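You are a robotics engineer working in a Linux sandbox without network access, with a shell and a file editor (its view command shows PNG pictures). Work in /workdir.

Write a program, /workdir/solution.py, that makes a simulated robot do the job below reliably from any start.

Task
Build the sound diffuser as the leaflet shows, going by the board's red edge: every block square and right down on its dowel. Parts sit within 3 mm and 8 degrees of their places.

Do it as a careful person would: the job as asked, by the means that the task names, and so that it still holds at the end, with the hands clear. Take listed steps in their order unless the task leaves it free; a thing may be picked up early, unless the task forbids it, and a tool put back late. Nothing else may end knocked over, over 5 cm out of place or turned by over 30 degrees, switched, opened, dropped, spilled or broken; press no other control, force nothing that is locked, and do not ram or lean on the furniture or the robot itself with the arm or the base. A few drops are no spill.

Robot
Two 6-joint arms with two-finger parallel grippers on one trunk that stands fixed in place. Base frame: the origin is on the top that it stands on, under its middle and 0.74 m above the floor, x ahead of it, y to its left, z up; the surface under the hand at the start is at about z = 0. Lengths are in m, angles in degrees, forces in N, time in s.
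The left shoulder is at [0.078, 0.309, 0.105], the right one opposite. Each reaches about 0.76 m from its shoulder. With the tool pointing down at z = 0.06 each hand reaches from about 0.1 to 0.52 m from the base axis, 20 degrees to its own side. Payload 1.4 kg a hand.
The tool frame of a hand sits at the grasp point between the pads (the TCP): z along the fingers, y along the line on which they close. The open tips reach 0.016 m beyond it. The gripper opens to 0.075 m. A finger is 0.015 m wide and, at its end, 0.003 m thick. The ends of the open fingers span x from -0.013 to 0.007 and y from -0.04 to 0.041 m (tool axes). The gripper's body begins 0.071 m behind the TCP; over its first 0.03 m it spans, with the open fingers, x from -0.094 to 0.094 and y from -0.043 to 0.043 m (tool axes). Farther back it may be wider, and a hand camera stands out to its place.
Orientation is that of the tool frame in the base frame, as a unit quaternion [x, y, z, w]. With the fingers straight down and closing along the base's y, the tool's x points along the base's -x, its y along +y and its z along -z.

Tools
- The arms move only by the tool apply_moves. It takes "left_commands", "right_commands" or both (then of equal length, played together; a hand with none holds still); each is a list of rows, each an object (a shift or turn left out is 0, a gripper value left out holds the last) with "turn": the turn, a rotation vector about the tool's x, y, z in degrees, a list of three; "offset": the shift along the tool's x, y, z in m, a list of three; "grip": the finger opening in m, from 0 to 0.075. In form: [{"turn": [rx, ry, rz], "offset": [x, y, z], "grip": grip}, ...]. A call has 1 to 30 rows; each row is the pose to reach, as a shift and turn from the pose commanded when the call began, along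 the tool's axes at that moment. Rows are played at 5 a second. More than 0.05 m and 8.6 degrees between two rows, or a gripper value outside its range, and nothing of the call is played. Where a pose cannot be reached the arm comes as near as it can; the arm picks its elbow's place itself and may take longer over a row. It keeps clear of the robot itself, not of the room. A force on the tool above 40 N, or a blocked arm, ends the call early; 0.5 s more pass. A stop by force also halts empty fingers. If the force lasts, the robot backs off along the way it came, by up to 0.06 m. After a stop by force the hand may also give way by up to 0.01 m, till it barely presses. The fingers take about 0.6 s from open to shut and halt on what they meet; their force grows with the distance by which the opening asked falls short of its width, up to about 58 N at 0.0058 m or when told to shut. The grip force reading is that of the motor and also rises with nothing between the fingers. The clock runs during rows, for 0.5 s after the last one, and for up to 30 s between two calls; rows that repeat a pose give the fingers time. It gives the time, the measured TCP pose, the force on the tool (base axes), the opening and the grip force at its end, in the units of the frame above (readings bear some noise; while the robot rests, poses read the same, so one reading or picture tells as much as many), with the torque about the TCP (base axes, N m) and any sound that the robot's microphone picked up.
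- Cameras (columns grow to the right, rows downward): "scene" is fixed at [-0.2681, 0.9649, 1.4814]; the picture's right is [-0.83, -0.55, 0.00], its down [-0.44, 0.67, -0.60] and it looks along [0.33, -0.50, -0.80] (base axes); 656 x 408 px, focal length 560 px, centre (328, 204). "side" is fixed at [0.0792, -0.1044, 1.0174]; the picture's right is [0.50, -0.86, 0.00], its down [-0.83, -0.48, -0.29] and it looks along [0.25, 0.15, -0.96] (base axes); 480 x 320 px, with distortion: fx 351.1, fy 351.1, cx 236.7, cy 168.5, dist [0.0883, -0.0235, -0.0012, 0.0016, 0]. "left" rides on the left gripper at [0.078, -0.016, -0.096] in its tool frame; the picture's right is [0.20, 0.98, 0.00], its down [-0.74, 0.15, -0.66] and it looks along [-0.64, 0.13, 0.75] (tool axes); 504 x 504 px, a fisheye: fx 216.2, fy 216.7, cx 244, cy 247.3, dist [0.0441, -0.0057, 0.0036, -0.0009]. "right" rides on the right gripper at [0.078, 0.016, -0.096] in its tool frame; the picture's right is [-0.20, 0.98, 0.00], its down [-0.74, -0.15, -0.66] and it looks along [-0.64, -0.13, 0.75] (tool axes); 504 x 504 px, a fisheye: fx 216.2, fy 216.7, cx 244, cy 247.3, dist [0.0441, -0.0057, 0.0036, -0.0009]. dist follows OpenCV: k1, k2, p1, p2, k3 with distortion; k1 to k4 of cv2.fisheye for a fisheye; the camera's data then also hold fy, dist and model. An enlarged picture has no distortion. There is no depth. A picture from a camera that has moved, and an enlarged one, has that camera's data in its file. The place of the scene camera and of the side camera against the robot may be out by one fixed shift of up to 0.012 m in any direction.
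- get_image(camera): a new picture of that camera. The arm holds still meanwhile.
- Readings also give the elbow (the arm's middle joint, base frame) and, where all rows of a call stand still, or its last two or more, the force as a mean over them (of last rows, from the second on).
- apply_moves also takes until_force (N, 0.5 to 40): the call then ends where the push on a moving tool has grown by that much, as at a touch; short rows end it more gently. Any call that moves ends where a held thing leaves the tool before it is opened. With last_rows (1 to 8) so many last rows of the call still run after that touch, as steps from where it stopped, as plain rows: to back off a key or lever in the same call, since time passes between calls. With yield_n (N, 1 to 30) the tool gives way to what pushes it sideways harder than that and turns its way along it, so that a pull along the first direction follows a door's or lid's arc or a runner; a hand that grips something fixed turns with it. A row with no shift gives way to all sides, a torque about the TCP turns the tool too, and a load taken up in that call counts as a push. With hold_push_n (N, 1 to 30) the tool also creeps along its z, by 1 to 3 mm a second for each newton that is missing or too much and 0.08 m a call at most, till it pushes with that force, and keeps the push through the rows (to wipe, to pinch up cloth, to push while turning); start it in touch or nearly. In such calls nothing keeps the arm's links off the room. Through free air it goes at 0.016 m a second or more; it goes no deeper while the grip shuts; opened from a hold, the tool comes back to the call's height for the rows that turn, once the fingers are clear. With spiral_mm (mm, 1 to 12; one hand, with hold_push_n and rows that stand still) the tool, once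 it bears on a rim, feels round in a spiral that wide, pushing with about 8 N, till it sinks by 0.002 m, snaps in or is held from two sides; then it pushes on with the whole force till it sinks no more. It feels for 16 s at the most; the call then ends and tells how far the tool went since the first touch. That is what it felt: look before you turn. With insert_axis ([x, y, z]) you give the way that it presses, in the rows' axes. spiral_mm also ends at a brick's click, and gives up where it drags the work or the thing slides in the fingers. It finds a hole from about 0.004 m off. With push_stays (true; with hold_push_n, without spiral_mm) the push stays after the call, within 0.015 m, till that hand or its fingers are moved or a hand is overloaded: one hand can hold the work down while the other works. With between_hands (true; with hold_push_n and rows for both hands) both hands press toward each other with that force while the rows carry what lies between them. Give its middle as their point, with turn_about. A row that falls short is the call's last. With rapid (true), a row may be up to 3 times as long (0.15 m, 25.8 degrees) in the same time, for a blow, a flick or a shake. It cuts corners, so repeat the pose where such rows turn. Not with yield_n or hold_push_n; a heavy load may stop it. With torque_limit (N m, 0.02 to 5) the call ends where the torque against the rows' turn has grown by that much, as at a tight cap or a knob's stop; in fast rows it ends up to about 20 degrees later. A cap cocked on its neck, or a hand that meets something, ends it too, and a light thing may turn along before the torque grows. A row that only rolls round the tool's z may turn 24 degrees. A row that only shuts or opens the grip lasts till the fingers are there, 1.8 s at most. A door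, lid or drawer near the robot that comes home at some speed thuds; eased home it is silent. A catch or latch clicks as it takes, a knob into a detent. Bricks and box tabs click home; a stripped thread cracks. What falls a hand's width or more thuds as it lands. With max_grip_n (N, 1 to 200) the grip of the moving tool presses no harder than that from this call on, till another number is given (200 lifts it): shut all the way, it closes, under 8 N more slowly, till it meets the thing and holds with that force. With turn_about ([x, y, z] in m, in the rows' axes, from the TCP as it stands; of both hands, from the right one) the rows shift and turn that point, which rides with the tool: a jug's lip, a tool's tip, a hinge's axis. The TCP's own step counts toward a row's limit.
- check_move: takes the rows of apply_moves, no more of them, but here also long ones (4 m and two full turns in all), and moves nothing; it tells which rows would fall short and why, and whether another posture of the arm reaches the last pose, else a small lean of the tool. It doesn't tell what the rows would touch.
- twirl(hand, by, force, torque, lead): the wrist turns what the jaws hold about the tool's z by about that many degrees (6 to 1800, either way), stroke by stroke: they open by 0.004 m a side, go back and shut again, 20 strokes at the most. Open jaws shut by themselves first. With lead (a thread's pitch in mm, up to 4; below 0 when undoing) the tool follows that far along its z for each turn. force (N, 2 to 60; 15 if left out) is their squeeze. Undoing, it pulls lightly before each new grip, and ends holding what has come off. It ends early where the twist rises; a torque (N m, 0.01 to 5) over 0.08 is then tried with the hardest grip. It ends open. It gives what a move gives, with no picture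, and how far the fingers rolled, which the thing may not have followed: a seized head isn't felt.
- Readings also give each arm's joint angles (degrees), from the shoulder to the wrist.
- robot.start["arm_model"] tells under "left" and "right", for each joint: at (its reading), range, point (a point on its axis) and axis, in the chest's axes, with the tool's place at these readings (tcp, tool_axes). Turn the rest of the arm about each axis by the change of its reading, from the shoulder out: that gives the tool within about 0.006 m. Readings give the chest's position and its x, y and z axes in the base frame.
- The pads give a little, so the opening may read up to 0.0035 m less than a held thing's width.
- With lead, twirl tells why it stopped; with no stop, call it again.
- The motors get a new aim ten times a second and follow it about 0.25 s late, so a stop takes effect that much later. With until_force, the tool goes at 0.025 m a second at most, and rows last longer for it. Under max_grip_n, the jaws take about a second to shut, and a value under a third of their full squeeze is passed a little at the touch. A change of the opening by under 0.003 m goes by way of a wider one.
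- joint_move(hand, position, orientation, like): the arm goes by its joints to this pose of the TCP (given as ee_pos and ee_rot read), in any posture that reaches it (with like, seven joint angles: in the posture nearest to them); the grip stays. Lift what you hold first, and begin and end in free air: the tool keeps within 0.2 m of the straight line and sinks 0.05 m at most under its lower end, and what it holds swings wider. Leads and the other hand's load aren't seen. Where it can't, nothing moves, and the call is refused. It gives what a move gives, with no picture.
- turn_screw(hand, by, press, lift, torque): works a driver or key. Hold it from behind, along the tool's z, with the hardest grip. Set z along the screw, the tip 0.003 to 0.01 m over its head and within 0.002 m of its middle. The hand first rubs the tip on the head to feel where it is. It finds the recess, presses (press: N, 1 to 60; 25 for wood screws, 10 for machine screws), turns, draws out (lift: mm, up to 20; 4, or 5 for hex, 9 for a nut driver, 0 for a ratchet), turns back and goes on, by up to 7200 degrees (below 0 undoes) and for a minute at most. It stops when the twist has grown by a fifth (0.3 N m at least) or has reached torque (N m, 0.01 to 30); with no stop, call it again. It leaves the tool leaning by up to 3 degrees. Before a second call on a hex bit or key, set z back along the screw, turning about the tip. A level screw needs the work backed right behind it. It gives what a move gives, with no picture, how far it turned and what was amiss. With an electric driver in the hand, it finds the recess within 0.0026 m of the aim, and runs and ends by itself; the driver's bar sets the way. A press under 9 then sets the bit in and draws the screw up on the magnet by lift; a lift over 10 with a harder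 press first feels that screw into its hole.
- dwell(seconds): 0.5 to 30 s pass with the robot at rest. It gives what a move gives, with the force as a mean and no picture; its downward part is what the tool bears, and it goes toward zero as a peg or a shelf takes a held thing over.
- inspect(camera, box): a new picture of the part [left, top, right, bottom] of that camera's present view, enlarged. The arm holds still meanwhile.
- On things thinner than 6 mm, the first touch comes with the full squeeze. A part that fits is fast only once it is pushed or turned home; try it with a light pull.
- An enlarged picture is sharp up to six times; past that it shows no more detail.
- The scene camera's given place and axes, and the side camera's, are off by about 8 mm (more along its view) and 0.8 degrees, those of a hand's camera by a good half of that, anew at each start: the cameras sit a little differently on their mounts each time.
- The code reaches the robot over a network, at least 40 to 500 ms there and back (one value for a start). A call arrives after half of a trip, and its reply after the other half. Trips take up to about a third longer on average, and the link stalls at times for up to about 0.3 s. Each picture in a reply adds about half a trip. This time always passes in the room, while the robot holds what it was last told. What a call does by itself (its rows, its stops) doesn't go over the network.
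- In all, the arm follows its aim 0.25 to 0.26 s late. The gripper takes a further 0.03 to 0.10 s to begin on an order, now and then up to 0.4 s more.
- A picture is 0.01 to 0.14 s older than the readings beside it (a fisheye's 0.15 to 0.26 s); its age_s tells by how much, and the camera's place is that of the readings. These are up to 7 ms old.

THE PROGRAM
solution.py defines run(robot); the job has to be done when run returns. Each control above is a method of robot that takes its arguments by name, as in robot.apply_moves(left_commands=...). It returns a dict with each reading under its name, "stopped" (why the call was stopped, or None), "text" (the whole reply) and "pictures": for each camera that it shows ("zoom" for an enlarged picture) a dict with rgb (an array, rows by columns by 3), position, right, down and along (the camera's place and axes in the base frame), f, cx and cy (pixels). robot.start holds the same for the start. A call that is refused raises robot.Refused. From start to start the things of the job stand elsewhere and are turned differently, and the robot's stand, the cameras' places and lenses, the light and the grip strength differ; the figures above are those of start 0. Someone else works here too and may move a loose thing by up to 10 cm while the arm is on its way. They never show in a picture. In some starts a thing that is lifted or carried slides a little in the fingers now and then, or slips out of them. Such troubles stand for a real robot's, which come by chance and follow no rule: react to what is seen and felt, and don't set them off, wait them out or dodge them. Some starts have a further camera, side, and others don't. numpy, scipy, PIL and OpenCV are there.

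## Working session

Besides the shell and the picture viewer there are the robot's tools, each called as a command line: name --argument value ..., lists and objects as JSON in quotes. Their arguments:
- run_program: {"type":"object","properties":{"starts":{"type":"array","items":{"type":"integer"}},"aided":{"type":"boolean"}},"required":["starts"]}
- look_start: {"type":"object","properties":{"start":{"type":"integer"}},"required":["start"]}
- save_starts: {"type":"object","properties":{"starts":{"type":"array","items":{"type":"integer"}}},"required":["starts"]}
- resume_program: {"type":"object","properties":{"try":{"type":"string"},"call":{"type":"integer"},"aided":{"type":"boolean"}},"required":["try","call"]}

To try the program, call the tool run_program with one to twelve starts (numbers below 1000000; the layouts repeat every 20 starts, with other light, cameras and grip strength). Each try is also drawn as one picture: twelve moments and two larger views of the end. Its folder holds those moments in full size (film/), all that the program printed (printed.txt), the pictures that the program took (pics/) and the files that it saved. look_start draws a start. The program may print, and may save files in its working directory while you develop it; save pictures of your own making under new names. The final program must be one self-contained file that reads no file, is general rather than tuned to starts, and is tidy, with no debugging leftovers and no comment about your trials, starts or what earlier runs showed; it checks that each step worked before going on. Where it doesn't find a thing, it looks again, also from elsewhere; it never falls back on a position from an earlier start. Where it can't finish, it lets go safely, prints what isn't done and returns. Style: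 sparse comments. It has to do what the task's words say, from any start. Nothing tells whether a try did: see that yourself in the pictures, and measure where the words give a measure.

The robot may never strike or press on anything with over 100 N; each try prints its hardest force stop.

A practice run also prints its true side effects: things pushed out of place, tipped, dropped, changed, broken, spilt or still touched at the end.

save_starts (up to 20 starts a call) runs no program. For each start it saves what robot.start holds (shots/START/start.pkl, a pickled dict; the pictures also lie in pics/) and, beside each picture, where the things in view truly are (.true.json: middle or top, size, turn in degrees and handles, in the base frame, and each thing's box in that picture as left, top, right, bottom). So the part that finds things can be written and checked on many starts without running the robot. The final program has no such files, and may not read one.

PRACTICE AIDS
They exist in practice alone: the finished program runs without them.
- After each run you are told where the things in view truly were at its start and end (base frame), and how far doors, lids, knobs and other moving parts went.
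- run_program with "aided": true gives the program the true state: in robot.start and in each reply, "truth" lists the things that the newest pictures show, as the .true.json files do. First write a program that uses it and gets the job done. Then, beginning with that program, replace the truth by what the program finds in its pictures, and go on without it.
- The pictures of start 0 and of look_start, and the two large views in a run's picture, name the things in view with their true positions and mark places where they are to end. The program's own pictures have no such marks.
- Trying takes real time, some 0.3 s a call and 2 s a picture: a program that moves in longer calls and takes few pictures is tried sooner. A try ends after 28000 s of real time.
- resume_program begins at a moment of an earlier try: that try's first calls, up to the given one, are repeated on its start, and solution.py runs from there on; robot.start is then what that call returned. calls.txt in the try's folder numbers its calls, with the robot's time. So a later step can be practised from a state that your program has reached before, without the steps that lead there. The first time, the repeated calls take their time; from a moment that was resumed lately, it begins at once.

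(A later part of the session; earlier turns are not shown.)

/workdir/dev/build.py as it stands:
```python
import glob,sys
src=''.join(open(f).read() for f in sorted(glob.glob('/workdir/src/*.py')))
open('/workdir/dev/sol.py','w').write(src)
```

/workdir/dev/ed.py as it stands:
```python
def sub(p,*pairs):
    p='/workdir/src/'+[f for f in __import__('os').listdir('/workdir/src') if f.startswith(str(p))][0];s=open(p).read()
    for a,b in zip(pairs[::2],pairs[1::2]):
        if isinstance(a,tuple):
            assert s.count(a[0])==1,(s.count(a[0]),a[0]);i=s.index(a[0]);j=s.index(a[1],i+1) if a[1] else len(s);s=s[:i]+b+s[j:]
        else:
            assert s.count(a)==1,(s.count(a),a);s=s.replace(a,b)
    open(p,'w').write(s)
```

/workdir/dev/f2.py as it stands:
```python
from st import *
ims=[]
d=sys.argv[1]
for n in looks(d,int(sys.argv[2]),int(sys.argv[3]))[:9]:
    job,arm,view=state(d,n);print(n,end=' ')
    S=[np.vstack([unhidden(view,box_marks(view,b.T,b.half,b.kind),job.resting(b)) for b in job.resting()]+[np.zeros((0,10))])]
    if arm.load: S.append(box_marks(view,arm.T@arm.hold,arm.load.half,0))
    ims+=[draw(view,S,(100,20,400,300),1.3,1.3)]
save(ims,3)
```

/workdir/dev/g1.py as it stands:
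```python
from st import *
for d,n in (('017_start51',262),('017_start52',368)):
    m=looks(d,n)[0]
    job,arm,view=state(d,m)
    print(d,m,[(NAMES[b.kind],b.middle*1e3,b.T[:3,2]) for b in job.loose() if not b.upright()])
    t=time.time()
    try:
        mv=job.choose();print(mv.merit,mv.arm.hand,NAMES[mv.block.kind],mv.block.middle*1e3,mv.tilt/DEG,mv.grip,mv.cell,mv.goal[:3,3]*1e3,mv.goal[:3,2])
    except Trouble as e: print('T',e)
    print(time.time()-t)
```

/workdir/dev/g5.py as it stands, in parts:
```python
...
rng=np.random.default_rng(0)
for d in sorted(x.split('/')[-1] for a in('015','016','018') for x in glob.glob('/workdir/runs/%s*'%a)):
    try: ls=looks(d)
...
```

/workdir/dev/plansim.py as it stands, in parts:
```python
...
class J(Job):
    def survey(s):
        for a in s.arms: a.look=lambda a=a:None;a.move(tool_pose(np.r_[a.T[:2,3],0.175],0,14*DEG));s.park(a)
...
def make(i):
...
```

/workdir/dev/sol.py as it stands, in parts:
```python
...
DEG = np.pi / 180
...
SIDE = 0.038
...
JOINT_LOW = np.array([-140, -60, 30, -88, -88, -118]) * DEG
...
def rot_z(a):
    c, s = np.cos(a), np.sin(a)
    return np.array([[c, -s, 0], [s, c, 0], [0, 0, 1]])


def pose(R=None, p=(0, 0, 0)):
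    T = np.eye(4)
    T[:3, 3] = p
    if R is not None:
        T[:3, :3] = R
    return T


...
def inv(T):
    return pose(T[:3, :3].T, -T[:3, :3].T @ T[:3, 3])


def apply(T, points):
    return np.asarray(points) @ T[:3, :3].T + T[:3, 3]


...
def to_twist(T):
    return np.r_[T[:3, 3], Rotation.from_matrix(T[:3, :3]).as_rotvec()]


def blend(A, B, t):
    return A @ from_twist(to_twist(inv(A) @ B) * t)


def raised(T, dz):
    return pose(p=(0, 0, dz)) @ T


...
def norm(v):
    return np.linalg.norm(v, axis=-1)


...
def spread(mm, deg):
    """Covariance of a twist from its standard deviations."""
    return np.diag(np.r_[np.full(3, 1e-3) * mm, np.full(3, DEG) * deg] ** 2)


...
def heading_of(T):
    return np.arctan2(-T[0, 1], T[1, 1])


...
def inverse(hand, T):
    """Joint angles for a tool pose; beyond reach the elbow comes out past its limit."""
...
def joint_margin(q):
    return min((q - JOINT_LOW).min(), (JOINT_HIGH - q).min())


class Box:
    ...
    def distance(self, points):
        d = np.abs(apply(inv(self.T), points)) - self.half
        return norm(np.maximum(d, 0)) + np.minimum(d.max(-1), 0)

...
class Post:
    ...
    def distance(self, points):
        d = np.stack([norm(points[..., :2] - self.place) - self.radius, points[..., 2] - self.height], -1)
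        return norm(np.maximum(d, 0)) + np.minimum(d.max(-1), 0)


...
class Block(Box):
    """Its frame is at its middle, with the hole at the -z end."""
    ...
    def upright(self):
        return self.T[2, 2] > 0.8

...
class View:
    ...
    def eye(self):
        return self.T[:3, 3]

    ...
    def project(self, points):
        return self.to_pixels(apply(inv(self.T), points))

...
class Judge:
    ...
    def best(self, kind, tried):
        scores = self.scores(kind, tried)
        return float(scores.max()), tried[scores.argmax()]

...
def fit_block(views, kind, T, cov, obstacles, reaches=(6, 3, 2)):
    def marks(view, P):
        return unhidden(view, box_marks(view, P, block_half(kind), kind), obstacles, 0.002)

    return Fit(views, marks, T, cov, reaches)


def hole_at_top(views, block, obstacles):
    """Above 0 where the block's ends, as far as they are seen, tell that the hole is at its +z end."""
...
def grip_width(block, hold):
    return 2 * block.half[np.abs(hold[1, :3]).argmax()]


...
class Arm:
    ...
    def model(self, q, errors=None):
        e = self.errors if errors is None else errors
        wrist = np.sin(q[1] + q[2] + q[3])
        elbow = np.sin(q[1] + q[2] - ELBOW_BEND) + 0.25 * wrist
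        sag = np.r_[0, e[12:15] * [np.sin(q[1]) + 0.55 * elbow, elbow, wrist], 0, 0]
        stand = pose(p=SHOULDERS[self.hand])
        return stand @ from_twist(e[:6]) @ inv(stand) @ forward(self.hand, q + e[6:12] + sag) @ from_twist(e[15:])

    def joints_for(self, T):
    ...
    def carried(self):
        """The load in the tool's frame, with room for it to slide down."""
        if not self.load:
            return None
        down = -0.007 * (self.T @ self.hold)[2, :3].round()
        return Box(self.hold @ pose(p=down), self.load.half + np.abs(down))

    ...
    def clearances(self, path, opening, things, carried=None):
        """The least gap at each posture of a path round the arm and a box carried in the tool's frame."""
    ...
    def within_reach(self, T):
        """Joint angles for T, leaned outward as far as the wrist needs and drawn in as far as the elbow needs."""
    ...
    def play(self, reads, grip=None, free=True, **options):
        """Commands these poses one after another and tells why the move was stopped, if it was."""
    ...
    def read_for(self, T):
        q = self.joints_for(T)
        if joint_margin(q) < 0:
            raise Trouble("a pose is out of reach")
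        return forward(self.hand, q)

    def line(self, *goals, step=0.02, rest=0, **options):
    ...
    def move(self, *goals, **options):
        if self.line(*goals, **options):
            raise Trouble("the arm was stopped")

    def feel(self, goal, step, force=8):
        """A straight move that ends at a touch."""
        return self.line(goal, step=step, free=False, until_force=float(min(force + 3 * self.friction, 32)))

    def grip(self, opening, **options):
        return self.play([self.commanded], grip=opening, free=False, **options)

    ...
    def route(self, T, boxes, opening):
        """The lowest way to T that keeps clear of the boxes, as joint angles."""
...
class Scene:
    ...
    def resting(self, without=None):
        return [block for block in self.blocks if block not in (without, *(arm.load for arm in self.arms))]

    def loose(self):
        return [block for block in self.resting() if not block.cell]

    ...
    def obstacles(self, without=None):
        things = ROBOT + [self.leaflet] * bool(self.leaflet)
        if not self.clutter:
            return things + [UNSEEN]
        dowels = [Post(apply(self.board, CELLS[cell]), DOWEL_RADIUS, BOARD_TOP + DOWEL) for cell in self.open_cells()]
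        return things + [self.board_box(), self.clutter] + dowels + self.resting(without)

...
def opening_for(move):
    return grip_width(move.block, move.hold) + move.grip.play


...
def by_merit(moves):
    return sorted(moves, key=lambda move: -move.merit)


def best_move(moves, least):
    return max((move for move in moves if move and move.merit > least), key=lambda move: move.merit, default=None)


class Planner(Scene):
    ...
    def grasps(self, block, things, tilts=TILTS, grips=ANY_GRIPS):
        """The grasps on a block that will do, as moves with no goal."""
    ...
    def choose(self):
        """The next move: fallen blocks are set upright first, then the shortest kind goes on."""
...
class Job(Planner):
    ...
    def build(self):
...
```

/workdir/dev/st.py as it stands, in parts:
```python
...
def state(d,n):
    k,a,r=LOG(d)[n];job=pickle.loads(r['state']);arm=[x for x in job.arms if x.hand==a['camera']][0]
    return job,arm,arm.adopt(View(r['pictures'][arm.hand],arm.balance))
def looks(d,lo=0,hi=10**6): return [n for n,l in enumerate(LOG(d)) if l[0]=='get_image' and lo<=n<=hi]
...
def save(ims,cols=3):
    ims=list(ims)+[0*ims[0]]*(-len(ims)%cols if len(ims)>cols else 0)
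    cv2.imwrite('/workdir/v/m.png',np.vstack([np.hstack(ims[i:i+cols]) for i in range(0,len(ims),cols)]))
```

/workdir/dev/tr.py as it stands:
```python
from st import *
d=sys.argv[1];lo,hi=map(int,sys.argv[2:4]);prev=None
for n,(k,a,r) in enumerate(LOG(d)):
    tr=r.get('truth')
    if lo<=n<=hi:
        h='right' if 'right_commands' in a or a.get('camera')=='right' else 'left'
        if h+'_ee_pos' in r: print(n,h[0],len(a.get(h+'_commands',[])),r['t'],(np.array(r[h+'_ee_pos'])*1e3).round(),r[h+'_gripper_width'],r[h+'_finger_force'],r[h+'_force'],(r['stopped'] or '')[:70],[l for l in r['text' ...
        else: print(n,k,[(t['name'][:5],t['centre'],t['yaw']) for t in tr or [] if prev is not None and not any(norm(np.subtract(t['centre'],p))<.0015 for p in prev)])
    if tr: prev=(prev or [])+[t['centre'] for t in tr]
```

View /workdir/v/m.png

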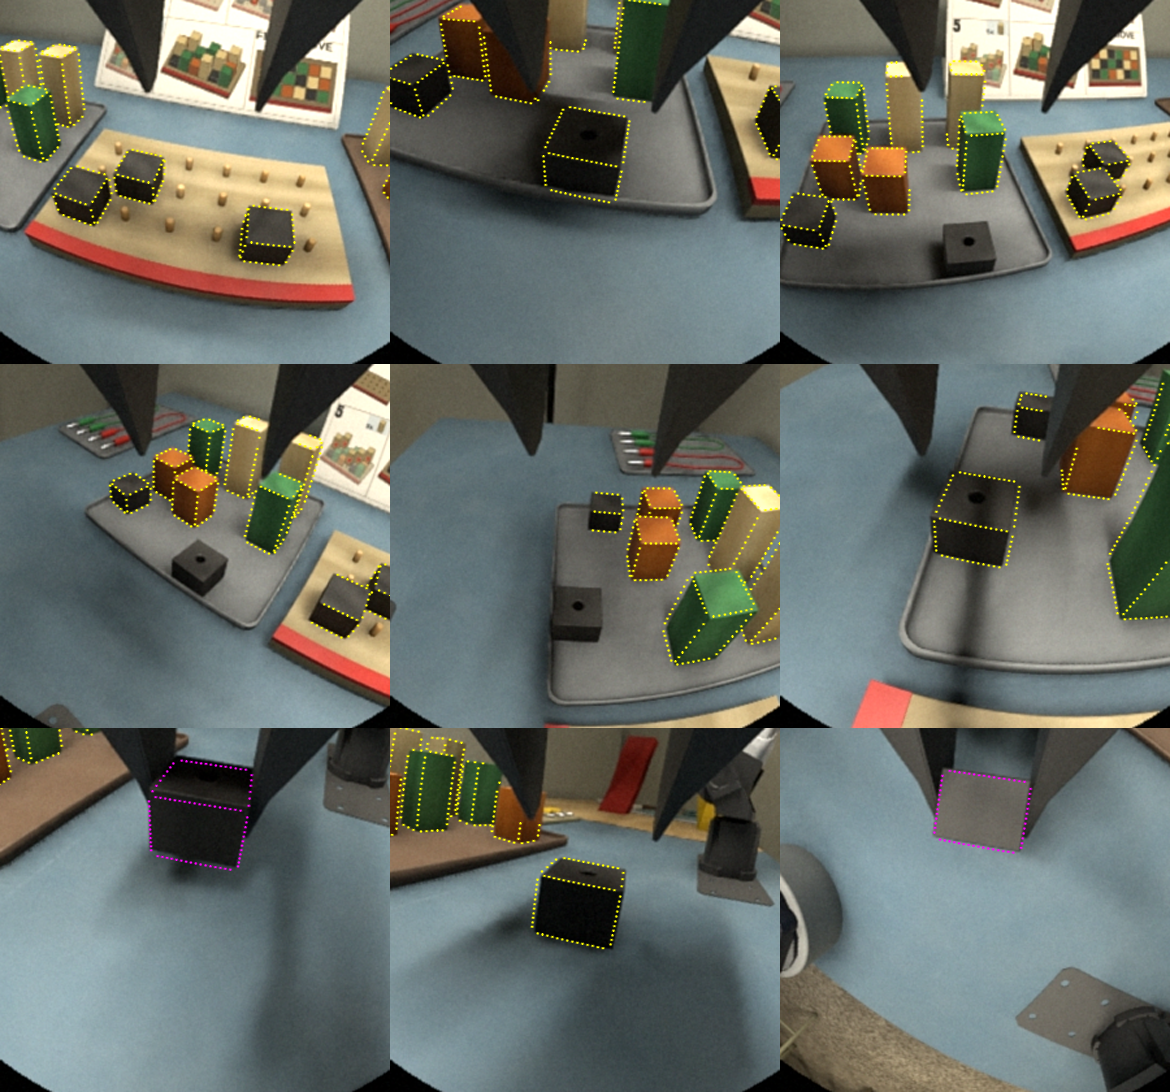

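```bash
cd /workdir/runs; sed -n '/HOOK drop medium/,$p' 019_start61/dbg.txt | cut -c1-170 | head -50; cd ../dev; python3 tr.py 019_start61 226 286 | cut -c1-150 | grep -v "get_image \[\]"; cat ../runs/01[5-9]*/dbg.txt | grep gripped | awk '{print $2}' | sort | uniq -c; python3 f2.py 019_start61 250 290
```

```text
HOOK drop medium row 6 call 225
    STOP left hook: left the tool
  TROUBLE Trouble('the arm was stopped on its way') call 227
    board 0.97/357 [ 5.8 -3.5 -0.7  0.  -0.2 -0.1]
  stock 17 [1] 0
  fallen medium 0.69 (0.95, 118, array([ 0.317, -0.042,  0.025]), array([ 0.05,  1.  , -0.01]))
    hole -1 0.19 0.81 0.38
    hole -1 0.25 0.62 0.34
    doubt 0.05
    board 0.96/365 [ 0.  -0.2 -0.6  0.1 -0.1  0.1]
    board 0.96/347 [-0.9  0.9 -0.5  0.1  0.1  0.1]
    placed 1.00/42 [-0.1 -0.2  0.2 -0.1  0.  -0.5]
    placed 0.91/47 [-0.4 -0.3 -0.4 -0.1  0.   0.1]
    placed 1.00/36 [-0.3 -1.1 -0.5  0.  -0.1 -0.7]
    placed 0.95/44 [ 0.9 -0.8  0.2  0.1 -0.   0.7]
    placed 0.96/56 [-0.6 -1.2 -0.5 -0.  -0.1 -0.6]
    placed 0.98/43 [-0.4 -0.8 -0.3 -0.  -0.1 -0.3]
right long [ 0.296 -0.106  0.045] -5 20 [ 0.23  -0.04   0.042] 57 20 merit 0.90 friction 1.4 call 241
    block 0.66 1.00/73 [-0.4 -0.  -0.3]
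    gripped 0.0372 [-0.6  0.2  0.6  0.2  0.1  0. ]
    load 1.00/69 [-0.4 -0.3  0.4  0.1  0.2 -0. ]
    down [0.4 0.3 1. ] [ 0.6  0.3 15.2]
right medium [ 0.317 -0.042  0.025] -3 31 [0.15  0.08  0.021] 77 30 merit 0.43 friction 1.4 call 253
    block 0.56 1.00/19 [ 0.4 -1.  -1.3]
    doubt -0.03
    gripped 0.0542 [-0.7  0.   0.3  0.   0.1  0.1]
    load 0.96/68 [-1.5 -0.  -0.2 -0.1 -0.   0.4]
    down [ 0.8  1.8 -2. ] [-0.7 -2.1  3.7]
left medium [0.151 0.082 0.02 ] 167 -38 [ 0.23 -0.12  0.03] -18 52 merit 0.53 friction 1.6 call 264
    block 0.76 1.00/55 [-0.4 -0.2 -0.9]
    doubt -0.02
    gripped 0.0373 [-0.2 -0.1  0.8  0.2  0.2 -0. ]
  TROUBLE Trouble('there is no clear way') call 272
    load 0.99/41 [ 0.4  0.4  0.2  0.  -0.  -0. ]
    down [ 0.2 -1.5 -0.9] [-1.1 -1.5  4. ]
left medium [0.15  0.438 0.021] 157 -38 [0.15 0.64 0.03] 75 52 merit 0.54 friction 1.2 call 283
    block 0.00 0.00/36 [ -9.7 -10.   -2. ]
  TROUBLE Trouble('a block is not where it was') call 285
  TROUBLE Trouble('the robot refused (row 7 steps farther than a row can; nothing moved)') call 286
  TROUBLE Trouble('the robot refused (row 7 steps farther than a row can; nothing moved)') call 287
  TROUBLE Trouble('the robot refused (row 7 steps farther than a row can; nothing moved)') call 288
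  TROUBLE Trouble('the robot refused (row 7 steps farther than a row can; nothing moved)') call 289
  TROUBLE Trouble('the robot refused (row 7 steps farther than a row can; nothing moved)') call 290
Not done: the robot refused (row 7 steps farther than a row can; nothing moved). Dowels without their block (column, row from the red edge): [(0, 1), (0, 2), (1, 0), (1, 
The hand is not clear yet: the robot refused (row 7 steps farther than a row can; nothing moved).
The hand is not clear yet: the robot refused (row 7 steps farther than a row can; nothing moved).
The hand is not clear yet: the robot refused (row 7 steps farther than a row can; nothing moved).
226 l 10 394.2 [356. 121. 195.] 0.0461 0.1 [2.4, -1.5, 2.3]  ['heard: thud']
227 l 1 395.4 [356. 120. 195.] 0.0 42.0 [-0.7, 0.6, -1.2]  
228 l 1 396.7 [356. 121. 195.] 0.0504 0.0 [0.3, 0.5, -0.3]  
229 l 3 398.0 [356. 121. 225.] 0.0504 0.1 [4.5, -2.4, 3.4]  
230 l 9 400.5 [230. 230. 189.] 0.0504 0.0 [0.9, 0.7, 2.4]  
232 l 12 403.9 [346. 185. 189.] 0.0504 0.1 [-1.7, -0.4, -0.9]  
234 l 10 406.9 [297. 155. 188.] 0.0504 0.0 [2.3, 0.5, 1.4]  
236 l 10 409.9 [289.  98. 188.] 0.0504 0.1 [-0.8, 2.6, -2.9]  
238 l 13 414.9 [248. 249. 190.] 0.0504 0.1 [0.6, -0.4, 1.6]  
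240 l 10 417.9 [223. 198. 188.] 0.0504 0.1 [-0.2, 1.5, -0.6]  
242 l 12 425.6 [190. 452. 229.] 0.0504 0.0 [0.5, -0.7, 0.7]  
243 r 13 428.9 [ 294. -105.  124.] 0.0562 0.0 [0.6, 0.0, 0.4]  
245 r 1 430.2 [ 295. -105.  107.] 0.0562 0.1 [-0.2, 0.9, 1.7]  
246 r 5 431.9 [ 294. -104.   77.] 0.0562 0.0 [0.1, -0.7, 0.6]  
247 r 1 433.4 [ 295. -104.   77.] 0.0372 56.5 [-0.9, -0.8, -0.4]  
248 r 2 434.5 [ 295. -105.   96.] 0.0372 57.4 [-1.8, -0.9, -3.0]  
249 r 15 438.3 [230. -39.  99.] 0.0372 57.2 [1.4, 1.7, 1.4]  
251 r 8 440.9 [230. -38.  77.] 0.0372 57.3 [0.6, 0.3, 15.2]  
252 r 1 442.8 [230. -38.  78.] 0.0562 0.1 [0.4, 0.1, 0.3]  
253 r 4 444.3 [231. -37. 118.] 0.0562 0.2 [-1.8, -3.8, -1.3]  
254 r 13 458.8 [302. -38.  86.] 0.0732 0.0 [1.4, -0.5, 1.7]  
256 r 1 460.1 [302. -38.  67.] 0.0732 0.0 [0.3, 0.6, 1.3]  
257 r 5 461.8 [303. -39.  38.] 0.0732 0.0 [-0.7, 1.2, 1.9]  
258 r 1 463.3 [303. -39.  37.] 0.0542 56.6 [0.1, 1.5, 2.6]  
259 r 2 464.4 [303. -40.  55.] 0.0542 56.4 [-0.6, 0.0, -1.9]  
260 r 17 468.8 [145.  71.  61.] 0.0542 56.5 [0.7, -1.1, 1.6]  
262 r 8 471.4 [145.  72.  36.] 0.0542 56.5 [-0.7, -2.1, 3.7]  
263 r 1 472.5 [145.  72.  35.] 0.0732 0.0 [-0.5, -1.6, -0.1]  
264 r 4 474.0 [146.  72.  75.] 0.0732 0.0 [-1.0, 0.8, -1.9]  
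265 r 21 480.8 [ 261. -355.  228.] 0.0732 0.1 [1.5, -0.7, 1.1]  
266 l 30 487.9 [194. 115. 160.] 0.0566 0.0 [-0.7, 1.2, -0.5]  
267 l 8 490.1 [148.  84.  75.] 0.0566 0.0 [0.3, 0.4, 0.5]  
269 l 1 491.4 [147.  84.  57.] 0.0566 0.1 [1.1, -1.4, 2.2]  
270 l 5 493.1 [147.  83.  27.] 0.0566 0.1 [-0.4, -0.7, 0.6]  
271 l 1 494.7 [147.  84.  26.] 0.0373 56.8 [-0.3, 0.0, -0.2]  
272 l 2 495.7 [147.  84.  45.] 0.0373 56.8 [0.4, 0.1, -2.0]  
273 l 10 498.8 [149.  85. 156.] 0.0373 57.1 [0.0, 0.2, -2.4]  
274 l 30 505.8 [166. 332.  98.] 0.0373 56.6 [2.0, -0.2, 0.4]  
275 l 23 511.1 [148. 439.  58.] 0.0373 56.6 [0.2, -0.7, -0.4]  
277 l 8 513.7 [149. 439.  36.] 0.0373 56.7 [-1.1, -1.5, 4.0]  
278 l 1 515.2 [150. 439.  36.] 0.0563 0.1 [-0.1, 0.7, 0.2]  
279 l 4 516.7 [150. 439.  76.] 0.0563 0.1 [0.8, -0.2, -1.4]  
280 l 22 521.8 [136. 428. 191.] 0.0563 0.1 [-1.0, 0.7, 0.9]  
282 l 12 525.2 [147. 416. 190.] 0.0563 0.2 [-0.8, 0.0, 0.5]  
284 l 16 530.8 [149. 439.  83.] 0.0563 0.1 [0.6, -0.5, 0.7]  
286 apply_moves []
      1 0.0
      7 0.0369
     43 0.037
    130 0.0371
    195 0.0372
    101 0.0373
     57 0.0374
      2 0.0375
      1 0.0396
      1 0.0542
250 255 261 268 276 281 283 285 
```

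View /workdir/v/m.png

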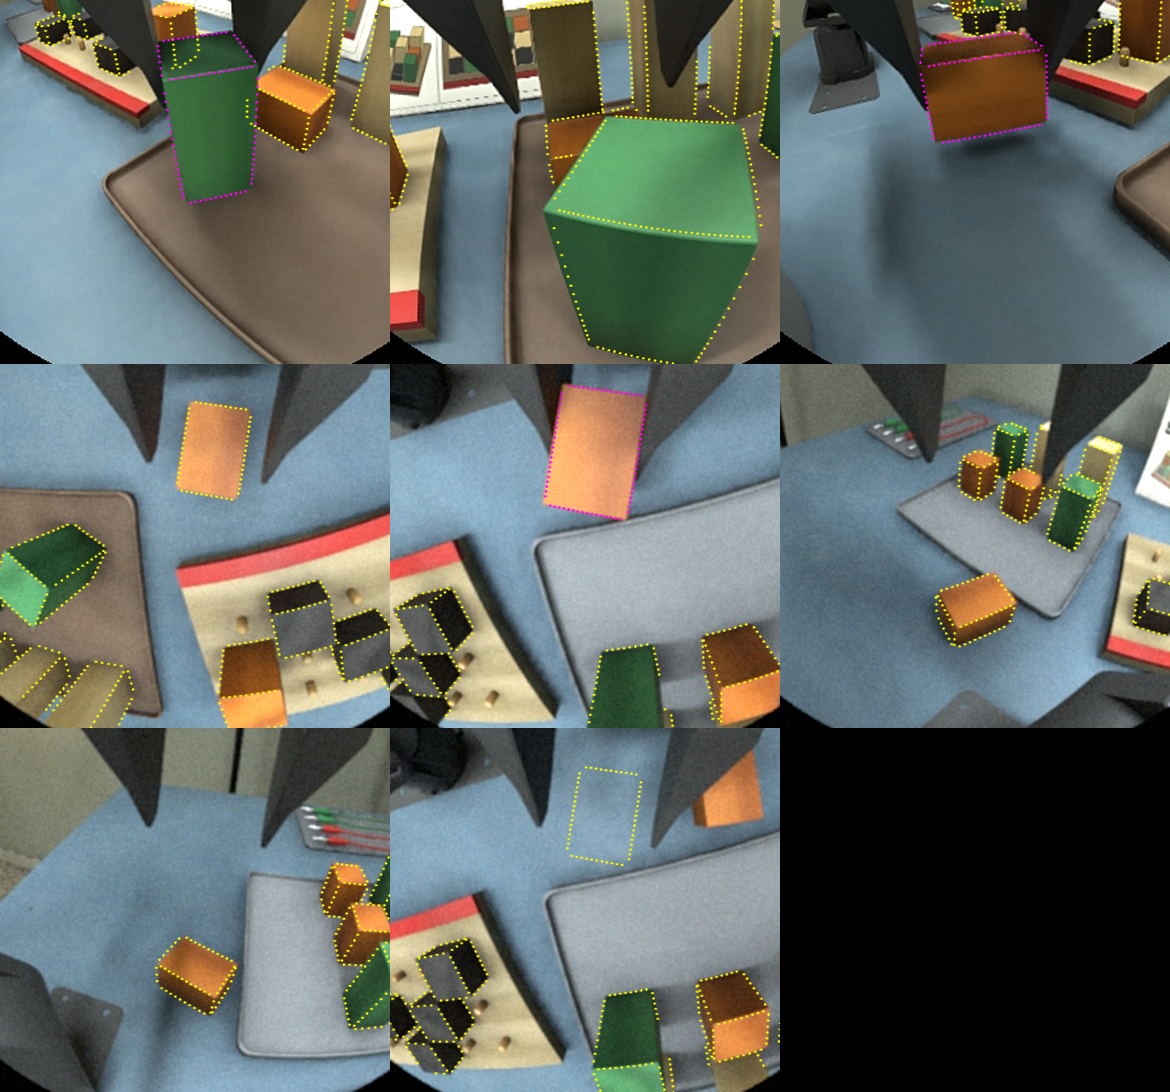

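```bash
cd /workdir/dev; cat > g9.py <<'E'
from st import *
import io,contextlib
ims=[];seen=set()
for d in sorted(x.split('/')[-1] for a in('017','019') for x in glob.glob('/workdir/runs/%s*'%a)):
    ls=looks(d)
    for i,n in enumerate(ls):
        job,arm,view=state(d,n)
        for b in job.loose():
            key=(d,b.kind,tuple((b.middle*50).round()))
            if b.upright() or key in seen: continue
            seen.add(key)
            for m in ls[max(i-6,0):i+1]:
                _,_,v=state(d,m)
                if fit_block([v],b.kind,b.T,spread(2,2),job.resting(b)).support<.75: continue
                with contextlib.redirect_stdout(io.StringIO()) as o: hole_at_top([v],b,job.resting(b))
                for l in o.getvalue().strip().split('\n'):
                    if not l: continue
                    e=int(l.split()[1]);u=v.project(apply(b.T,[0,0,e*b.half[2]])).astype(int).clip(20,480)
                    im=cv2.resize(np.clip(v.rgb[u[1]-20:u[1]+20,u[0]-20:u[0]+20,::-1]*1.6,0,255).astype(np.uint8),(140,140),interpolation=cv2.INTER_CUBIC)
                    cv2.putText(im,' '.join(l.split()[2:]),(2,12),0,.42,(255,255,255));ims.append((float(l.split()[2]),im))
ims=[im for _,im in sorted(ims,key=lambda x:x[0])];print(len(ims));save(ims,10)
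E
python3 g9.py
cat > g10.py <<'E'
from st import *
import io,contextlib
job,arm,view=state('019_start61',268)
with contextlib.redirect_stdout(io.StringIO()): mv=job.choose()
print(mv.arm.hand,mv.tilt/DEG,mv.goal[:3,3]*1e3,mv.merit)
arm=mv.arm;arm.load=mv.block;arm.hold=mv.hold;arm.drift=np.eye(4)
arm.read=arm.commanded=arm.read_for(raised(mv.block.T@inv(mv.hold),.02))
T=raised(mv.goal,.022)@inv(mv.hold)
print(arm.joints/DEG,arm.joints_for(T)/DEG,arm.route(T,job.obstacles(),.037) is None)
for h in np.arange(.06,.3,.04):
    print(h,[None if q is None else (q/DEG).round() for q in (arm.within_reach(raised(E,h-E[2,3])) for E in (arm.T,T))])
job,arm,view=state('019_start61',285)
for dz in np.arange(0,.09,.012): print(arm.joints_for(raised(arm.T,dz))/DEG)
E
python3 g10.py
```

```text
20
left -38.0 [ 230.  -120.    29.5] 0.5340557116497348
[-102.8   -9.   145.    44.7  -35.7   91.9] [-80.   22.  102.8  26.  -42.  -48.7] True
0.06 [array([-103.,  -10.,  144.,   47.,  -36.,   92.]), array([-80.,  22., 102.,  27., -42., -49.])]
0.1 [array([-103.,  -15.,  137.,   58.,  -36.,   92.]), array([-80.,  19.,  96.,  36., -42., -49.])]
0.14 [array([-102.,  -17.,  130.,   68.,  -36.,   92.]), array([-80.,  18.,  88.,  44., -42., -48.])]
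0.18000000000000002 [array([-102.,  -18.,  121.,   77.,  -36.,   93.]), array([-80.,  18.,  79.,  53., -42., -48.])]
0.22000000000000003 [array([-102.,  -17.,  112.,   86.,  -36.,   93.]), array([-80.,  20.,  67.,  63., -42., -48.])]
0.26 [array([-106.,  -22.,  109.,   85.,  -43.,   89.]), array([-80.,  25.,  51.,  75., -42., -48.])]
[101.3  -4.  135.   72.9  31.6 -48.2]
[101.3  -5.3 133.2  76.1  31.7 -48.3]
[101.2  -6.5 131.3  79.1  31.7 -48.3]
[101.2  -7.5 129.2  82.1  31.7 -48.4]
[101.1  -8.4 127.1  85.1  31.7 -48.5]
[101.1  -9.  124.9  88.   31.7 -48.5]
[101.   -9.6 122.5  90.8  31.8 -48.6]
[101.  -10.  120.1  93.6  31.8 -48.6]
```

View /workdir/v/m.png

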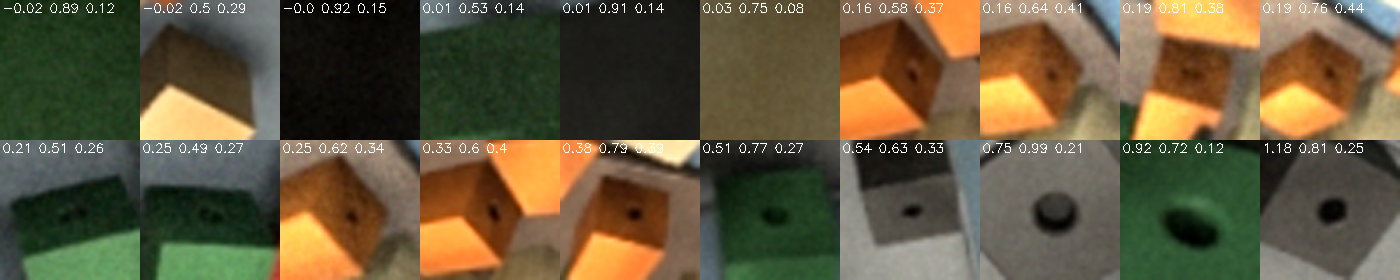

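```bash
cd /workdir/dev; cat ../runs/01[4-9]*/dbg.txt | grep "    hole 1 " | awk '{print $3}' | sort -n | uniq -c | tr '\n' ';' | tr -s ' '; echo; cat >> g10.py <<'E'
job,arm,view=state('019_start61',268)
with contextlib.redirect_stdout(io.StringIO()): mv=job.choose()
arm=mv.arm;arm.load=mv.block;arm.hold=mv.hold;arm.drift=np.eye(4)
arm.read=arm.commanded=arm.read_for(raised(mv.block.T@inv(mv.hold),.02))
for h in (.1,.18,.22):
  stops=[arm.joints]+[arm.within_reach(raised(E,h-E[2,3])) for E in (arm.T,T)]+[arm.joints_for(T)]
  path=np.vstack([np.linspace(a,b,20) for a,b in zip(stops,stops[1:])])
  print(h,arm.clearances(path,.037,[],arm.carried()).min(),[(type(t).__name__,getattr(t,'place',None),round(g,3)) for t in job.obstacles() if (g:=arm.clearances(path,.037,[t],arm.carried()).min())<0.005])
E
python3 g10.py | tail -3
```

```text
 1 -0.14; 4 -0.1; 2 -0.07; 2 -0.06; 3 -0.05; 11 -0.04; 30 -0.03; 43 -0.02; 41 -0.01; 13 -0.0; 16 0.0; 32 0.01; 34 0.02; 15 0.03; 14 0.04; 5 0.05; 6 0.06; 4 0.07; 1 0.08; 4 0.09; 1 0.1; 1 0.11; 2 0.12; 1 0.14; 1 0.51; 1 0.54; 1 0.75; 1 0.86; 1 1.12; 1 1.18; 1 1.48;
0.1 0.006999950033918498 [('Post', array([0., 0.]), np.float64(-0.083)), ('Block', None, np.float64(-0.01))]
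0.18 0.006999950033918498 [('Post', array([0., 0.]), np.float64(-0.082))]
0.22 0.006999950033918498 [('Post', array([0., 0.]), np.float64(-0.083))]
```

```bash
cd /workdir/dev; cat > e.py <<'E'
from ed import sub
sub(3,("    def within_reach(self, T):","    def play("),'''    def within_reach(self, T):
        """Joint angles for T, leaned outward as far as the wrist needs and drawn in as far as the elbow needs."""
        for _ in range(30):
            q = self.joints_for(T)
            if joint_margin(q) > 1.5 * DEG:
                return q
            ahead, side, _ = rot_z(q[0]).T
            if q[2] < JOINT_LOW[2] + 1.5 * DEG:
                T = pose(p=-0.005 * ahead) @ T
            else:
                T = pose(Rotation.from_rotvec(-2 * DEG * side).as_matrix() @ T[:3, :3], T[:3, 3])
        return None

''',
'''        for first in range(0, len(reads), 30):
''','''        reads = in_steps([self.commanded] + reads, 0.045, 8.2 * DEG)
        for first in range(0, len(reads), 30):
''',
"(abs(self.force[2]) - self.friction)","(norm(self.force) - self.friction)",
"self.friction = 1.0","self.friction = 2.0",
("        reads = [self.commanded]\n        for goal","    def move("),'''        reads = in_steps([self.commanded, *map(self.read_for, goals)], step, 5 * DEG)
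        return self.play(reads, **options)

''',
"step=0.02, rest=0, ","step=0.02, ",
"""        return self.line(goal, step=step, free=False, until_force=float(min(force + 3 * self.friction, 32)))
""","""        # The joints' friction shows as a force, and turns round with the motion.
        force += 2 * max(self.friction, min(norm(self.force), 5))
        return self.line(goal, step=step, free=False, until_force=float(min(force, 30)))
""",
("        ends, best = (self.model(start), T)","            path = np.vstack"),'''        ends, best = (self.model(start), T), (np.inf, None)
        low = min(E[2, 3] for E in ends)
        for detour, height in itertools.product((0, 0.08, -0.06, 0.16), np.arange(low, max(0.3, low + 0.1), 0.02)):
            if detour and best[1] is not None:
                break
            vias = [self.within_reach(raised(E, height - E[2, 3])) if height > E[2, 3] + 0.002 else q
                    for E, q in zip(ends, (start, goal))]
            if detour and not any(q is None for q in vias):
                vias[1:1] = [self.within_reach(pose(p=(detour, 0, 0)) @ self.model(q))
                             for q in np.linspace(*vias, 5)[1:-1]]
            if any(q is None for q in vias):
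                continue
            stops = [start, *vias, goal]
''')
sub(1,'''def raised(T, dz):''','''def in_steps(stops, shift, turn):
    """Poses from the first stop, which is left out, through the others, no farther apart than this."""
    steps = []
    for a, b in zip(stops, stops[1:]):
        v = to_twist(inv(a) @ b)
        count = int(max(norm(v[:3]) / shift, norm(v[3:]) / turn)) + 1
        steps += [blend(a, b, (i + 1) / count) for i in range(count)]
    return steps


def raised(T, dz):''')
sub(2,"step / (0.05 + 0.38 * facing ** 2) - 1","step / (0.09 + 0.2 * abs(block.T[2, 2])) - 1",
"""    return points[np.min([thing.distance(points) for thing in blocks + between + [board]], 0) > 0.012]
""","""    points = points[np.min([thing.distance(points) for thing in blocks + between + [board]], 0) > 0.012]
    return np.vstack([points, points + [0, 0, 0.005]])
""")
sub(5,"max(height - grip.depth, 0.001)","max(height - grip.depth, 0.004)",
"""        if abs(arm.opening - grip_width(block, move.hold) + 0.001) > 0.004:
""","""        if abs(arm.opening - grip_width(block, move.hold) + 0.0012) > 0.0015:
            arm.grip(opening_for(move))
""",
"force = 8 + 3 * attempt","force = 7 + 4 * attempt",
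"""        arm.move(raised(move.goal, 0.01) @ inv(arm.hold), raised(move.goal, -0.004) @ inv(arm.hold), step=0.004, free=False)
""","""        for force in (8, 14):
            arm.feel(raised(move.goal, -0.006) @ inv(arm.hold), 0.0035, force)
            if (arm.T @ arm.hold - move.goal)[2, 3] < 0.004:
                break
""")
E
python3 e.py; python3 build.py; cat > g10.py <<'E'
from st import *
import io,contextlib
job,arm,view=state('019_start61',268)
with contextlib.redirect_stdout(io.StringIO()): mv=job.choose()
print(mv.arm.hand,mv.tilt/DEG,mv.goal[:3,3]*1e3,mv.merit)
arm=mv.arm;arm.load=mv.block;arm.hold=mv.hold;arm.drift=np.eye(4)
arm.read=arm.commanded=arm.read_for(raised(mv.block.T@inv(mv.hold),.02))
T=raised(mv.goal,.022)@inv(mv.hold)
print(arm.joints/DEG,arm.joints_for(T)/DEG,arm.route(T,job.obstacles(),.037) is None)
job,arm,view=state('019_start61',285)
for dz in np.arange(0,.12,.012): print(arm.within_reach(raised(arm.T,dz))/DEG)
job,arm,view=state('019_start60',224)
for dz in np.arange(0,.14,.012): q=arm.within_reach(raised(arm.T,dz));print(q is not None and q/DEG)
E
python3 g10.py
```

```text
left -38.0 [ 230.  -120.    29.5] 0.5340557116497348
[-102.8   -9.   145.    44.7  -35.7   91.9] [-80.   22.  102.8  26.  -42.  -48.7] True
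[101.3  -4.  135.   72.9  31.6 -48.2]
[101.3  -5.3 133.2  76.1  31.7 -48.3]
[101.2  -6.5 131.3  79.1  31.7 -48.3]
[101.2  -7.5 129.2  82.1  31.7 -48.4]
[101.1  -8.4 127.1  85.1  31.7 -48.5]
[101.  -12.1 125.7  86.2  31.7 -48.5]
[100.9 -17.2 124.6  86.3  31.6 -48.6]
[100.8 -21.8 123.4  86.1  31.6 -48.6]
[100.7 -26.2 122.2  85.7  31.5 -48.7]
[100.6 -28.8 120.3  86.2  31.5 -48.7]
[-17.9   5.9 142.6  63.  -28.3  40.3]
[-17.9   3.6 141.4  66.4 -28.3  40.3]
[-17.9   1.6 140.   69.8 -28.3  40.3]
[-17.9  -0.2 138.4  73.2 -28.3  40.3]
[-17.9  -1.9 136.8  76.5 -28.3  40.3]
[-17.9  -3.4 135.1  79.7 -28.2  40.2]
[-18.   -4.7 133.2  82.8 -28.2  40.2]
[-18.   -5.8 131.3  85.9 -28.2  40.2]
[-18.  -13.1 129.9  86.4 -28.3  40.1]
[-18.1 -21.4 128.6  85.9 -28.4  40. ]
[-18.2 -26.  126.7  86.4 -28.4  40. ]
[-18.3 -31.8 124.9  85.9 -28.5  39.9]
```

```bash
cd /workdir/dev; cat > e.py <<'E'
from ed import sub
sub(3,("    def within_reach(self, T):","    def play("),'''    def within_reach(self, T):
        """Joint angles for T, leaned or shifted outward as the wrist needs it and drawn in as the elbow needs it."""
        for _ in range(40):
            q = self.joints_for(T)
            if joint_margin(q) > 1.5 * DEG:
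                return q
            ahead, side, _ = rot_z(q[0]).T
            if q[2] < JOINT_LOW[2] + 1.5 * DEG:
                T = pose(p=-0.005 * ahead) @ T
            else:
                leaned = pose(Rotation.from_rotvec(-2 * DEG * side).as_matrix() @ T[:3, :3], T[:3, 3])
                T = max(leaned, pose(p=0.005 * ahead) @ T, key=lambda P: joint_margin(self.joints_for(P)))
        return None

''',"for q in np.linspace(*vias, 5)[1:-1]]","for q in np.linspace(*vias, 5)]")
E
python3 e.py; python3 build.py; python3 g10.py
```

```text
left -38.0 [ 230.  -120.    29.5] 0.5340557116497348
[-102.8   -9.   145.    44.7  -35.7   91.9] [-80.   22.  102.8  26.  -42.  -48.7] True
[101.3  -4.  135.   72.9  31.6 -48.2]
[101.3  -5.3 133.2  76.1  31.7 -48.3]
[101.2  -6.5 131.3  79.1  31.7 -48.3]
[101.2  -7.5 129.2  82.1  31.7 -48.4]
[101.1  -8.4 127.1  85.1  31.7 -48.5]
[101.  -12.1 125.7  86.2  31.7 -48.5]
[100.9 -17.2 124.6  86.3  31.6 -48.6]
[100.8 -21.8 123.4  86.1  31.6 -48.6]
[100.7 -26.2 122.2  85.7  31.5 -48.7]
[100.6 -28.8 120.3  86.2  31.5 -48.7]
[-17.9   5.9 142.6  63.  -28.3  40.3]
[-17.9   3.6 141.4  66.4 -28.3  40.3]
[-17.9   1.6 140.   69.8 -28.3  40.3]
[-17.9  -0.2 138.4  73.2 -28.3  40.3]
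[-17.9  -1.9 136.8  76.5 -28.3  40.3]
[-17.9  -3.4 135.1  79.7 -28.2  40.2]
[-18.   -4.7 133.2  82.8 -28.2  40.2]
[-18.   -5.8 131.3  85.9 -28.2  40.2]
[-18.  -13.1 129.9  86.4 -28.3  40.1]
[-18.1 -21.4 128.6  85.9 -28.4  40. ]
[-18.2 -26.  126.7  86.4 -28.4  40. ]
[-18.3 -31.8 124.9  85.9 -28.5  39.9]
```

```bash
cd /workdir/dev; cat > e.py <<'E'
from ed import sub
sub(3,("    def within_reach(self, T):","    def play("),'''    def within_reach(self, T):
        """Joint angles for T, leaned outward as far as the wrist needs and drawn in as far as the elbow needs."""
        for _ in range(30):
            q = self.joints_for(T)
            if joint_margin(q) > 1.5 * DEG:
                return q
            ahead, side, _ = rot_z(q[0]).T
            if q[2] < JOINT_LOW[2] + 1.5 * DEG:
                T = pose(p=-0.005 * ahead) @ T
            else:
                T = pose(Rotation.from_rotvec(-2 * DEG * side).as_matrix() @ T[:3, :3], T[:3, 3])
        return None

''')
E
python3 e.py; python3 build.py; head -9 g10.py > g11.py; cat >> g11.py <<'E'
job,arm,view=state('019_start61',268)
with contextlib.redirect_stdout(io.StringIO()): mv=job.choose()
arm=mv.arm;arm.load=mv.block;arm.hold=mv.hold;arm.drift=np.eye(4)
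arm.read=arm.commanded=arm.read_for(raised(mv.block.T@inv(mv.hold),.02))
c=arm.clearances
def cl(path,*a):
    g=c(path,*a);i=g.argmin();print(len(path),i,round(g[i],3),round(g[0],3),round(g[-1],3),path[i]/DEG,arm.model(path[i])[:3,3]*1e3);return g
arm.clearances=cl
arm.route(T,job.obstacles(),.037)
E
python3 g11.py | sed -n '3~3p'
```

```text
76 26 -0.087 0.007 0.018 [-95.1   1.5 130.7  38.4 -37.8  44.4] [162.6  41.9  62.6]
90 34 -0.088 0.007 0.018 [-94.9  -4.1 121.1  53.4 -37.8  44.6] [162.8  43.3 124.3]
103 41 -0.088 0.007 0.018 [-94.6  -5.8 108.6  67.4 -37.8  44.9] [163.   43.7 185.4]
116 47 -0.09 0.007 0.018 [-94.1  -5.2  93.5  78.7 -37.9  43.1] [163.4  41.1 248.4]
129 52 -0.084 0.007 0.018 [-93.1  -4.1  76.7  84.2 -38.3  37.2] [164.6  34.4 315. ]
102 58 -0.086 0.007 0.018 [-101.1    8.5  110.5   54.7  -41.5   -1.2] [110.5   2.9  97.3]
117 67 -0.085 0.007 0.018 [-100.5    6.7   98.3   68.1  -41.6   -2.9] [111.2   0.4 158.3]
131 73 -0.084 0.007 0.018 [-100.7    7.5   83.5   82.5  -41.5   -0.7] [110.7   3.3 220.2]
143 78 -0.077 0.007 0.018 [-98.8   6.9  67.5  84.8 -43.4 -10.7] [114.3 -17.3 288.8]
```

```bash
cd /workdir/dev; cat > e.py <<'E'
from ed import sub
sub(3,("    def route(self, T, boxes, opening):","            path = np.vstack"),'''    def route(self, start, T, things, opening, carried):
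        """The lowest way from the joint angles at the start to T that keeps clear of things, as joint angles."""
        goal = self.joints_for(T)
        if joint_margin(goal) < 0:
            return None
        ends, best = (self.model(start), T), (np.inf, None)
        low = min(E[2, 3] for E in ends)
        for height in np.arange(low, max(0.3, low + 0.1), 0.02):
            vias = [self.within_reach(raised(E, height - E[2, 3])) for E in ends if height > E[2, 3] + 0.002]
            if any(q is None for q in vias):
                continue
            stops = [start, *vias, goal]
''',"gaps = self.clearances(path, opening, boxes, self.carried())","gaps = self.clearances(path, opening, things, carried)",
"def travel(self, T, boxes, grip=None):","def travel(self, T, things, grip=None):",
"path = self.route(T, boxes, max(self.opening, grip or 0))","path = self.route(inverse(self.hand, self.commanded), T, things, max(self.opening, grip or 0), self.carried())")
sub(5,"self.with_sequel(moves, lambda after","self.with_sequel(moves, things, lambda after",
"self.with_sequel(moves, next_move)","self.with_sequel(moves, things, next_move)",
"def with_sequel(moves, next_move):","def with_sequel(moves, things, next_move):",
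"after = next_move(Block(move.block.kind, move.goal))","after = can_carry(move, things) and next_move(Block(move.block.kind, move.goal))",
"def set_down(kind",'''def can_carry(move, things):
    start, end = (raised(T, 0.021) @ inv(move.hold) for T in (move.block.T, move.goal))
    return move.arm.route(move.arm.joints_for(start), end, things, SIDE, Box(move.hold, move.block.half)) is not None


def set_down(kind''')
E
python3 e.py; python3 build.py; python3 g1.py;  head -5 g10.py | python3 -; (timeout 560 python3 plansim.py 9 11 12 16 17 19 0 1 3 4 > /tmp/p1.txt & timeout 560 python3 plansim.py 5 8 13 14 15 18 10 7 2 6 > /tmp/p2.txt; wait; cat /tmp/p1.txt /tmp/p2.txt)
```

```text
017_start51 263 [('medium', array([309. , -23.2,  23.3]), array([-0.1, -1. ,  0. ]))]
0.3281244526356034 left medium [309.  -23.2  23.3] 29.999999999999996 Grip(depth=0.002, shift=0, play=0.009, worth=0.4) None [ 150. -120.   21.] [-1.  -0.2  0. ]
3.716055154800415
017_start52 369 [('long', array([315.8,  -0.1,  17.5]), array([1., 0., 0.]))]
0.3636748521223514 left long [315.8  -0.1  17.5] 20.0 Grip(depth=0.002, shift=0, play=0.009, worth=0.4) None [170. -60.  21.] [ 0.3 -1.   0. ]
4.906234264373779
left -38.0 [150.   80.   29.5] 0.4865012054730852
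9 18 18 rlllLlrrllrrllrrrll 2222122222222122121 min merit 0.49 gap -1.0 219 434 cpu 24 
11 18 18 rllllrlllrlllrrlll 222222222222122221 min merit 0.50 gap -1.0 209 415 cpu 19 
12 18 18 rrlllrrllrrllrrrll 222222222222222121 min merit 0.64 gap -1.0 209 413 cpu 19 
16 18 18 rllllrrllrrllrrrll 222222222222222221 min merit 0.65 gap -1.0 209 414 cpu 19 
17 18 18 lllllrrllrlllrrrll 222222222222122122 min merit 0.63 gap -1.0 208 411 cpu 20 
19 18 18 rllllrrllrlllrrrll 222222222221122122 min merit 0.64 gap -1.0 209 408 cpu 19 
0 18 18 rllllrlllrrllrrrll 222222222212122122 min merit 0.63 gap -1.0 209 406 cpu 19 
1 18 18 rllllrlllrlllrllll 222222222221122221 min merit 0.59 gap -1.0 210 419 cpu 18 
3 18 18 rllllrllRlrrllrrllRl 22222222122221222212 min merit 0.65 gap -1.0 231 464 cpu 28 
4 18 18 rrllLlrrllrrllrrlll 2222122222122122212 min merit 0.51 gap -1.0 220 436 cpu 22 
5 18 18 rllllrlllrlllrlllRl 2222222222211222211 min merit 0.55 gap -1.0 220 441 cpu 30 
8 18 18 llllllllllllLllllll 2222222222211122211 min merit 0.32 gap -1.0 212 404 cpu 59 
13 18 18 rllllrlllrlllrrlll 222222222221122211 min merit 0.47 gap -1.0 209 414 cpu 19 
14 18 18 rllllrlllrrllrllRlLl 22222222221212221211 min merit 0.57 gap -1.0 229 446 cpu 33 
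15 18 18 rlllLrlrllrrllrrlll 2222022222222122211 min merit 0.17 gap -1.0 223 463 cpu 26 
18 18 18 rllllrlllrlllrrrll 222222122221222111 min merit 0.31 gap -1.0 212 425 cpu 58 
10 18 18 rllllrrllrrllrrlll 222222222222122122 min merit 0.45 gap -1.0 209 410 cpu 19 
7 18 18 rllllrlllrlllrrlll 222222222222122221 min merit 0.53 gap -1.0 209 415 cpu 19 
2 18 18 rllllrlllrrllrrlll 222222222222122211 min merit 0.63 gap -1.0 210 420 cpu 20 
6 18 18 rllllrrllrlllrrrll 222222222222122122 min merit 0.63 gap -1.0 209 406 cpu 19 
```

```bash
cd /workdir/dev; cat > g2.py <<'E'
from plansim import *
j=make(15);sol.LIMIT=4
with contextlib.redirect_stdout(io.StringIO()) as o: j.survey();j.build()
b=[b for b in j.loose() if b.kind==0][0];th=j.obstacles(b)
def sh(m): 
    T=m.block.T@inv(m.hold);print(round(m.merit,2),m.arm.hand,NAMES[m.block.kind],round(heading_of(T)/DEG),m.tilt/DEG,m.grip,m.arm.joints_for(T)/DEG,None if m.goal is None else (m.goal[:3,3]*1e3,can_carry(m,th)))
for m in by_merit(j.grasps(b,th))[:8]: sh(m)
sh(j.choose())
for o in j.loose():
    if o is not b and b.gap([o])<.08:
        print('without',NAMES[o.kind],o.middle*1e3);sh(best_move(j.grasps(b,[t for t in th if t is not o]),0))
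E
python3 g2.py
```

```text
0.5 left short 93 -19.0 Grip(depth=0.014, shift=1, play=0.018, worth=0.9) [ 46.6 -10.4 142.2  61.6  13.6 -44.8] None
0.43 left short -87 -24.0 Grip(depth=0.014, shift=1, play=0.018, worth=0.9) [-36.1 -11.2 145.3  61.6 -18.4  48.3] None
0.36 left short 93 -19.0 Grip(depth=0.007, shift=1, play=0.016, worth=0.6) [ 46.6 -10.9 141.5  62.7  13.6 -44.8] None
0.33 left short -87 -24.0 Grip(depth=0.007, shift=1, play=0.016, worth=0.6) [-36.1 -11.8 144.7  62.7 -18.4  48.3] None
0.32 left short 93 -24.0 Grip(depth=0.007, shift=1, play=0.016, worth=0.6) [ 49.4  -6.  140.2  63.6  16.3 -41. ] None
0.32 left short 93 -24.0 Grip(depth=0.014, shift=1, play=0.018, worth=0.9) [ 49.4  -5.4 140.8  62.5  16.3 -41. ] None
0.25 left short 93 -24.0 Grip(depth=0.014, shift=0, play=0.018, worth=1.0) [ 47.   -7.5 142.5  62.2  17.  -43.4] None
0.23 left short 93 -24.0 Grip(depth=0.007, shift=0, play=0.016, worth=0.7) [ 47.   -8.1 141.9  63.3  17.  -43.4] None
0.17 left short -87 14.0 Grip(depth=0.002, shift=0, play=0.009, worth=0.4) [ 10.4 -30.9 145.2  67.5  13.9  97.6] (array([150., -40.,  17.]), True)
without medium [260. 394.  32.]
0.5 left short 93 -19.0 Grip(depth=0.014, shift=1, play=0.018, worth=0.9) [ 46.6 -10.4 142.2  61.6  13.6 -44.8] None
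without long [257. 321.  44.]
0.72 left short 93 6.0 Grip(depth=0.014, shift=0, play=0.018, worth=1.0) [ 19.8 -30.2 147.4  61.1  -5.7 -73.2] None
```

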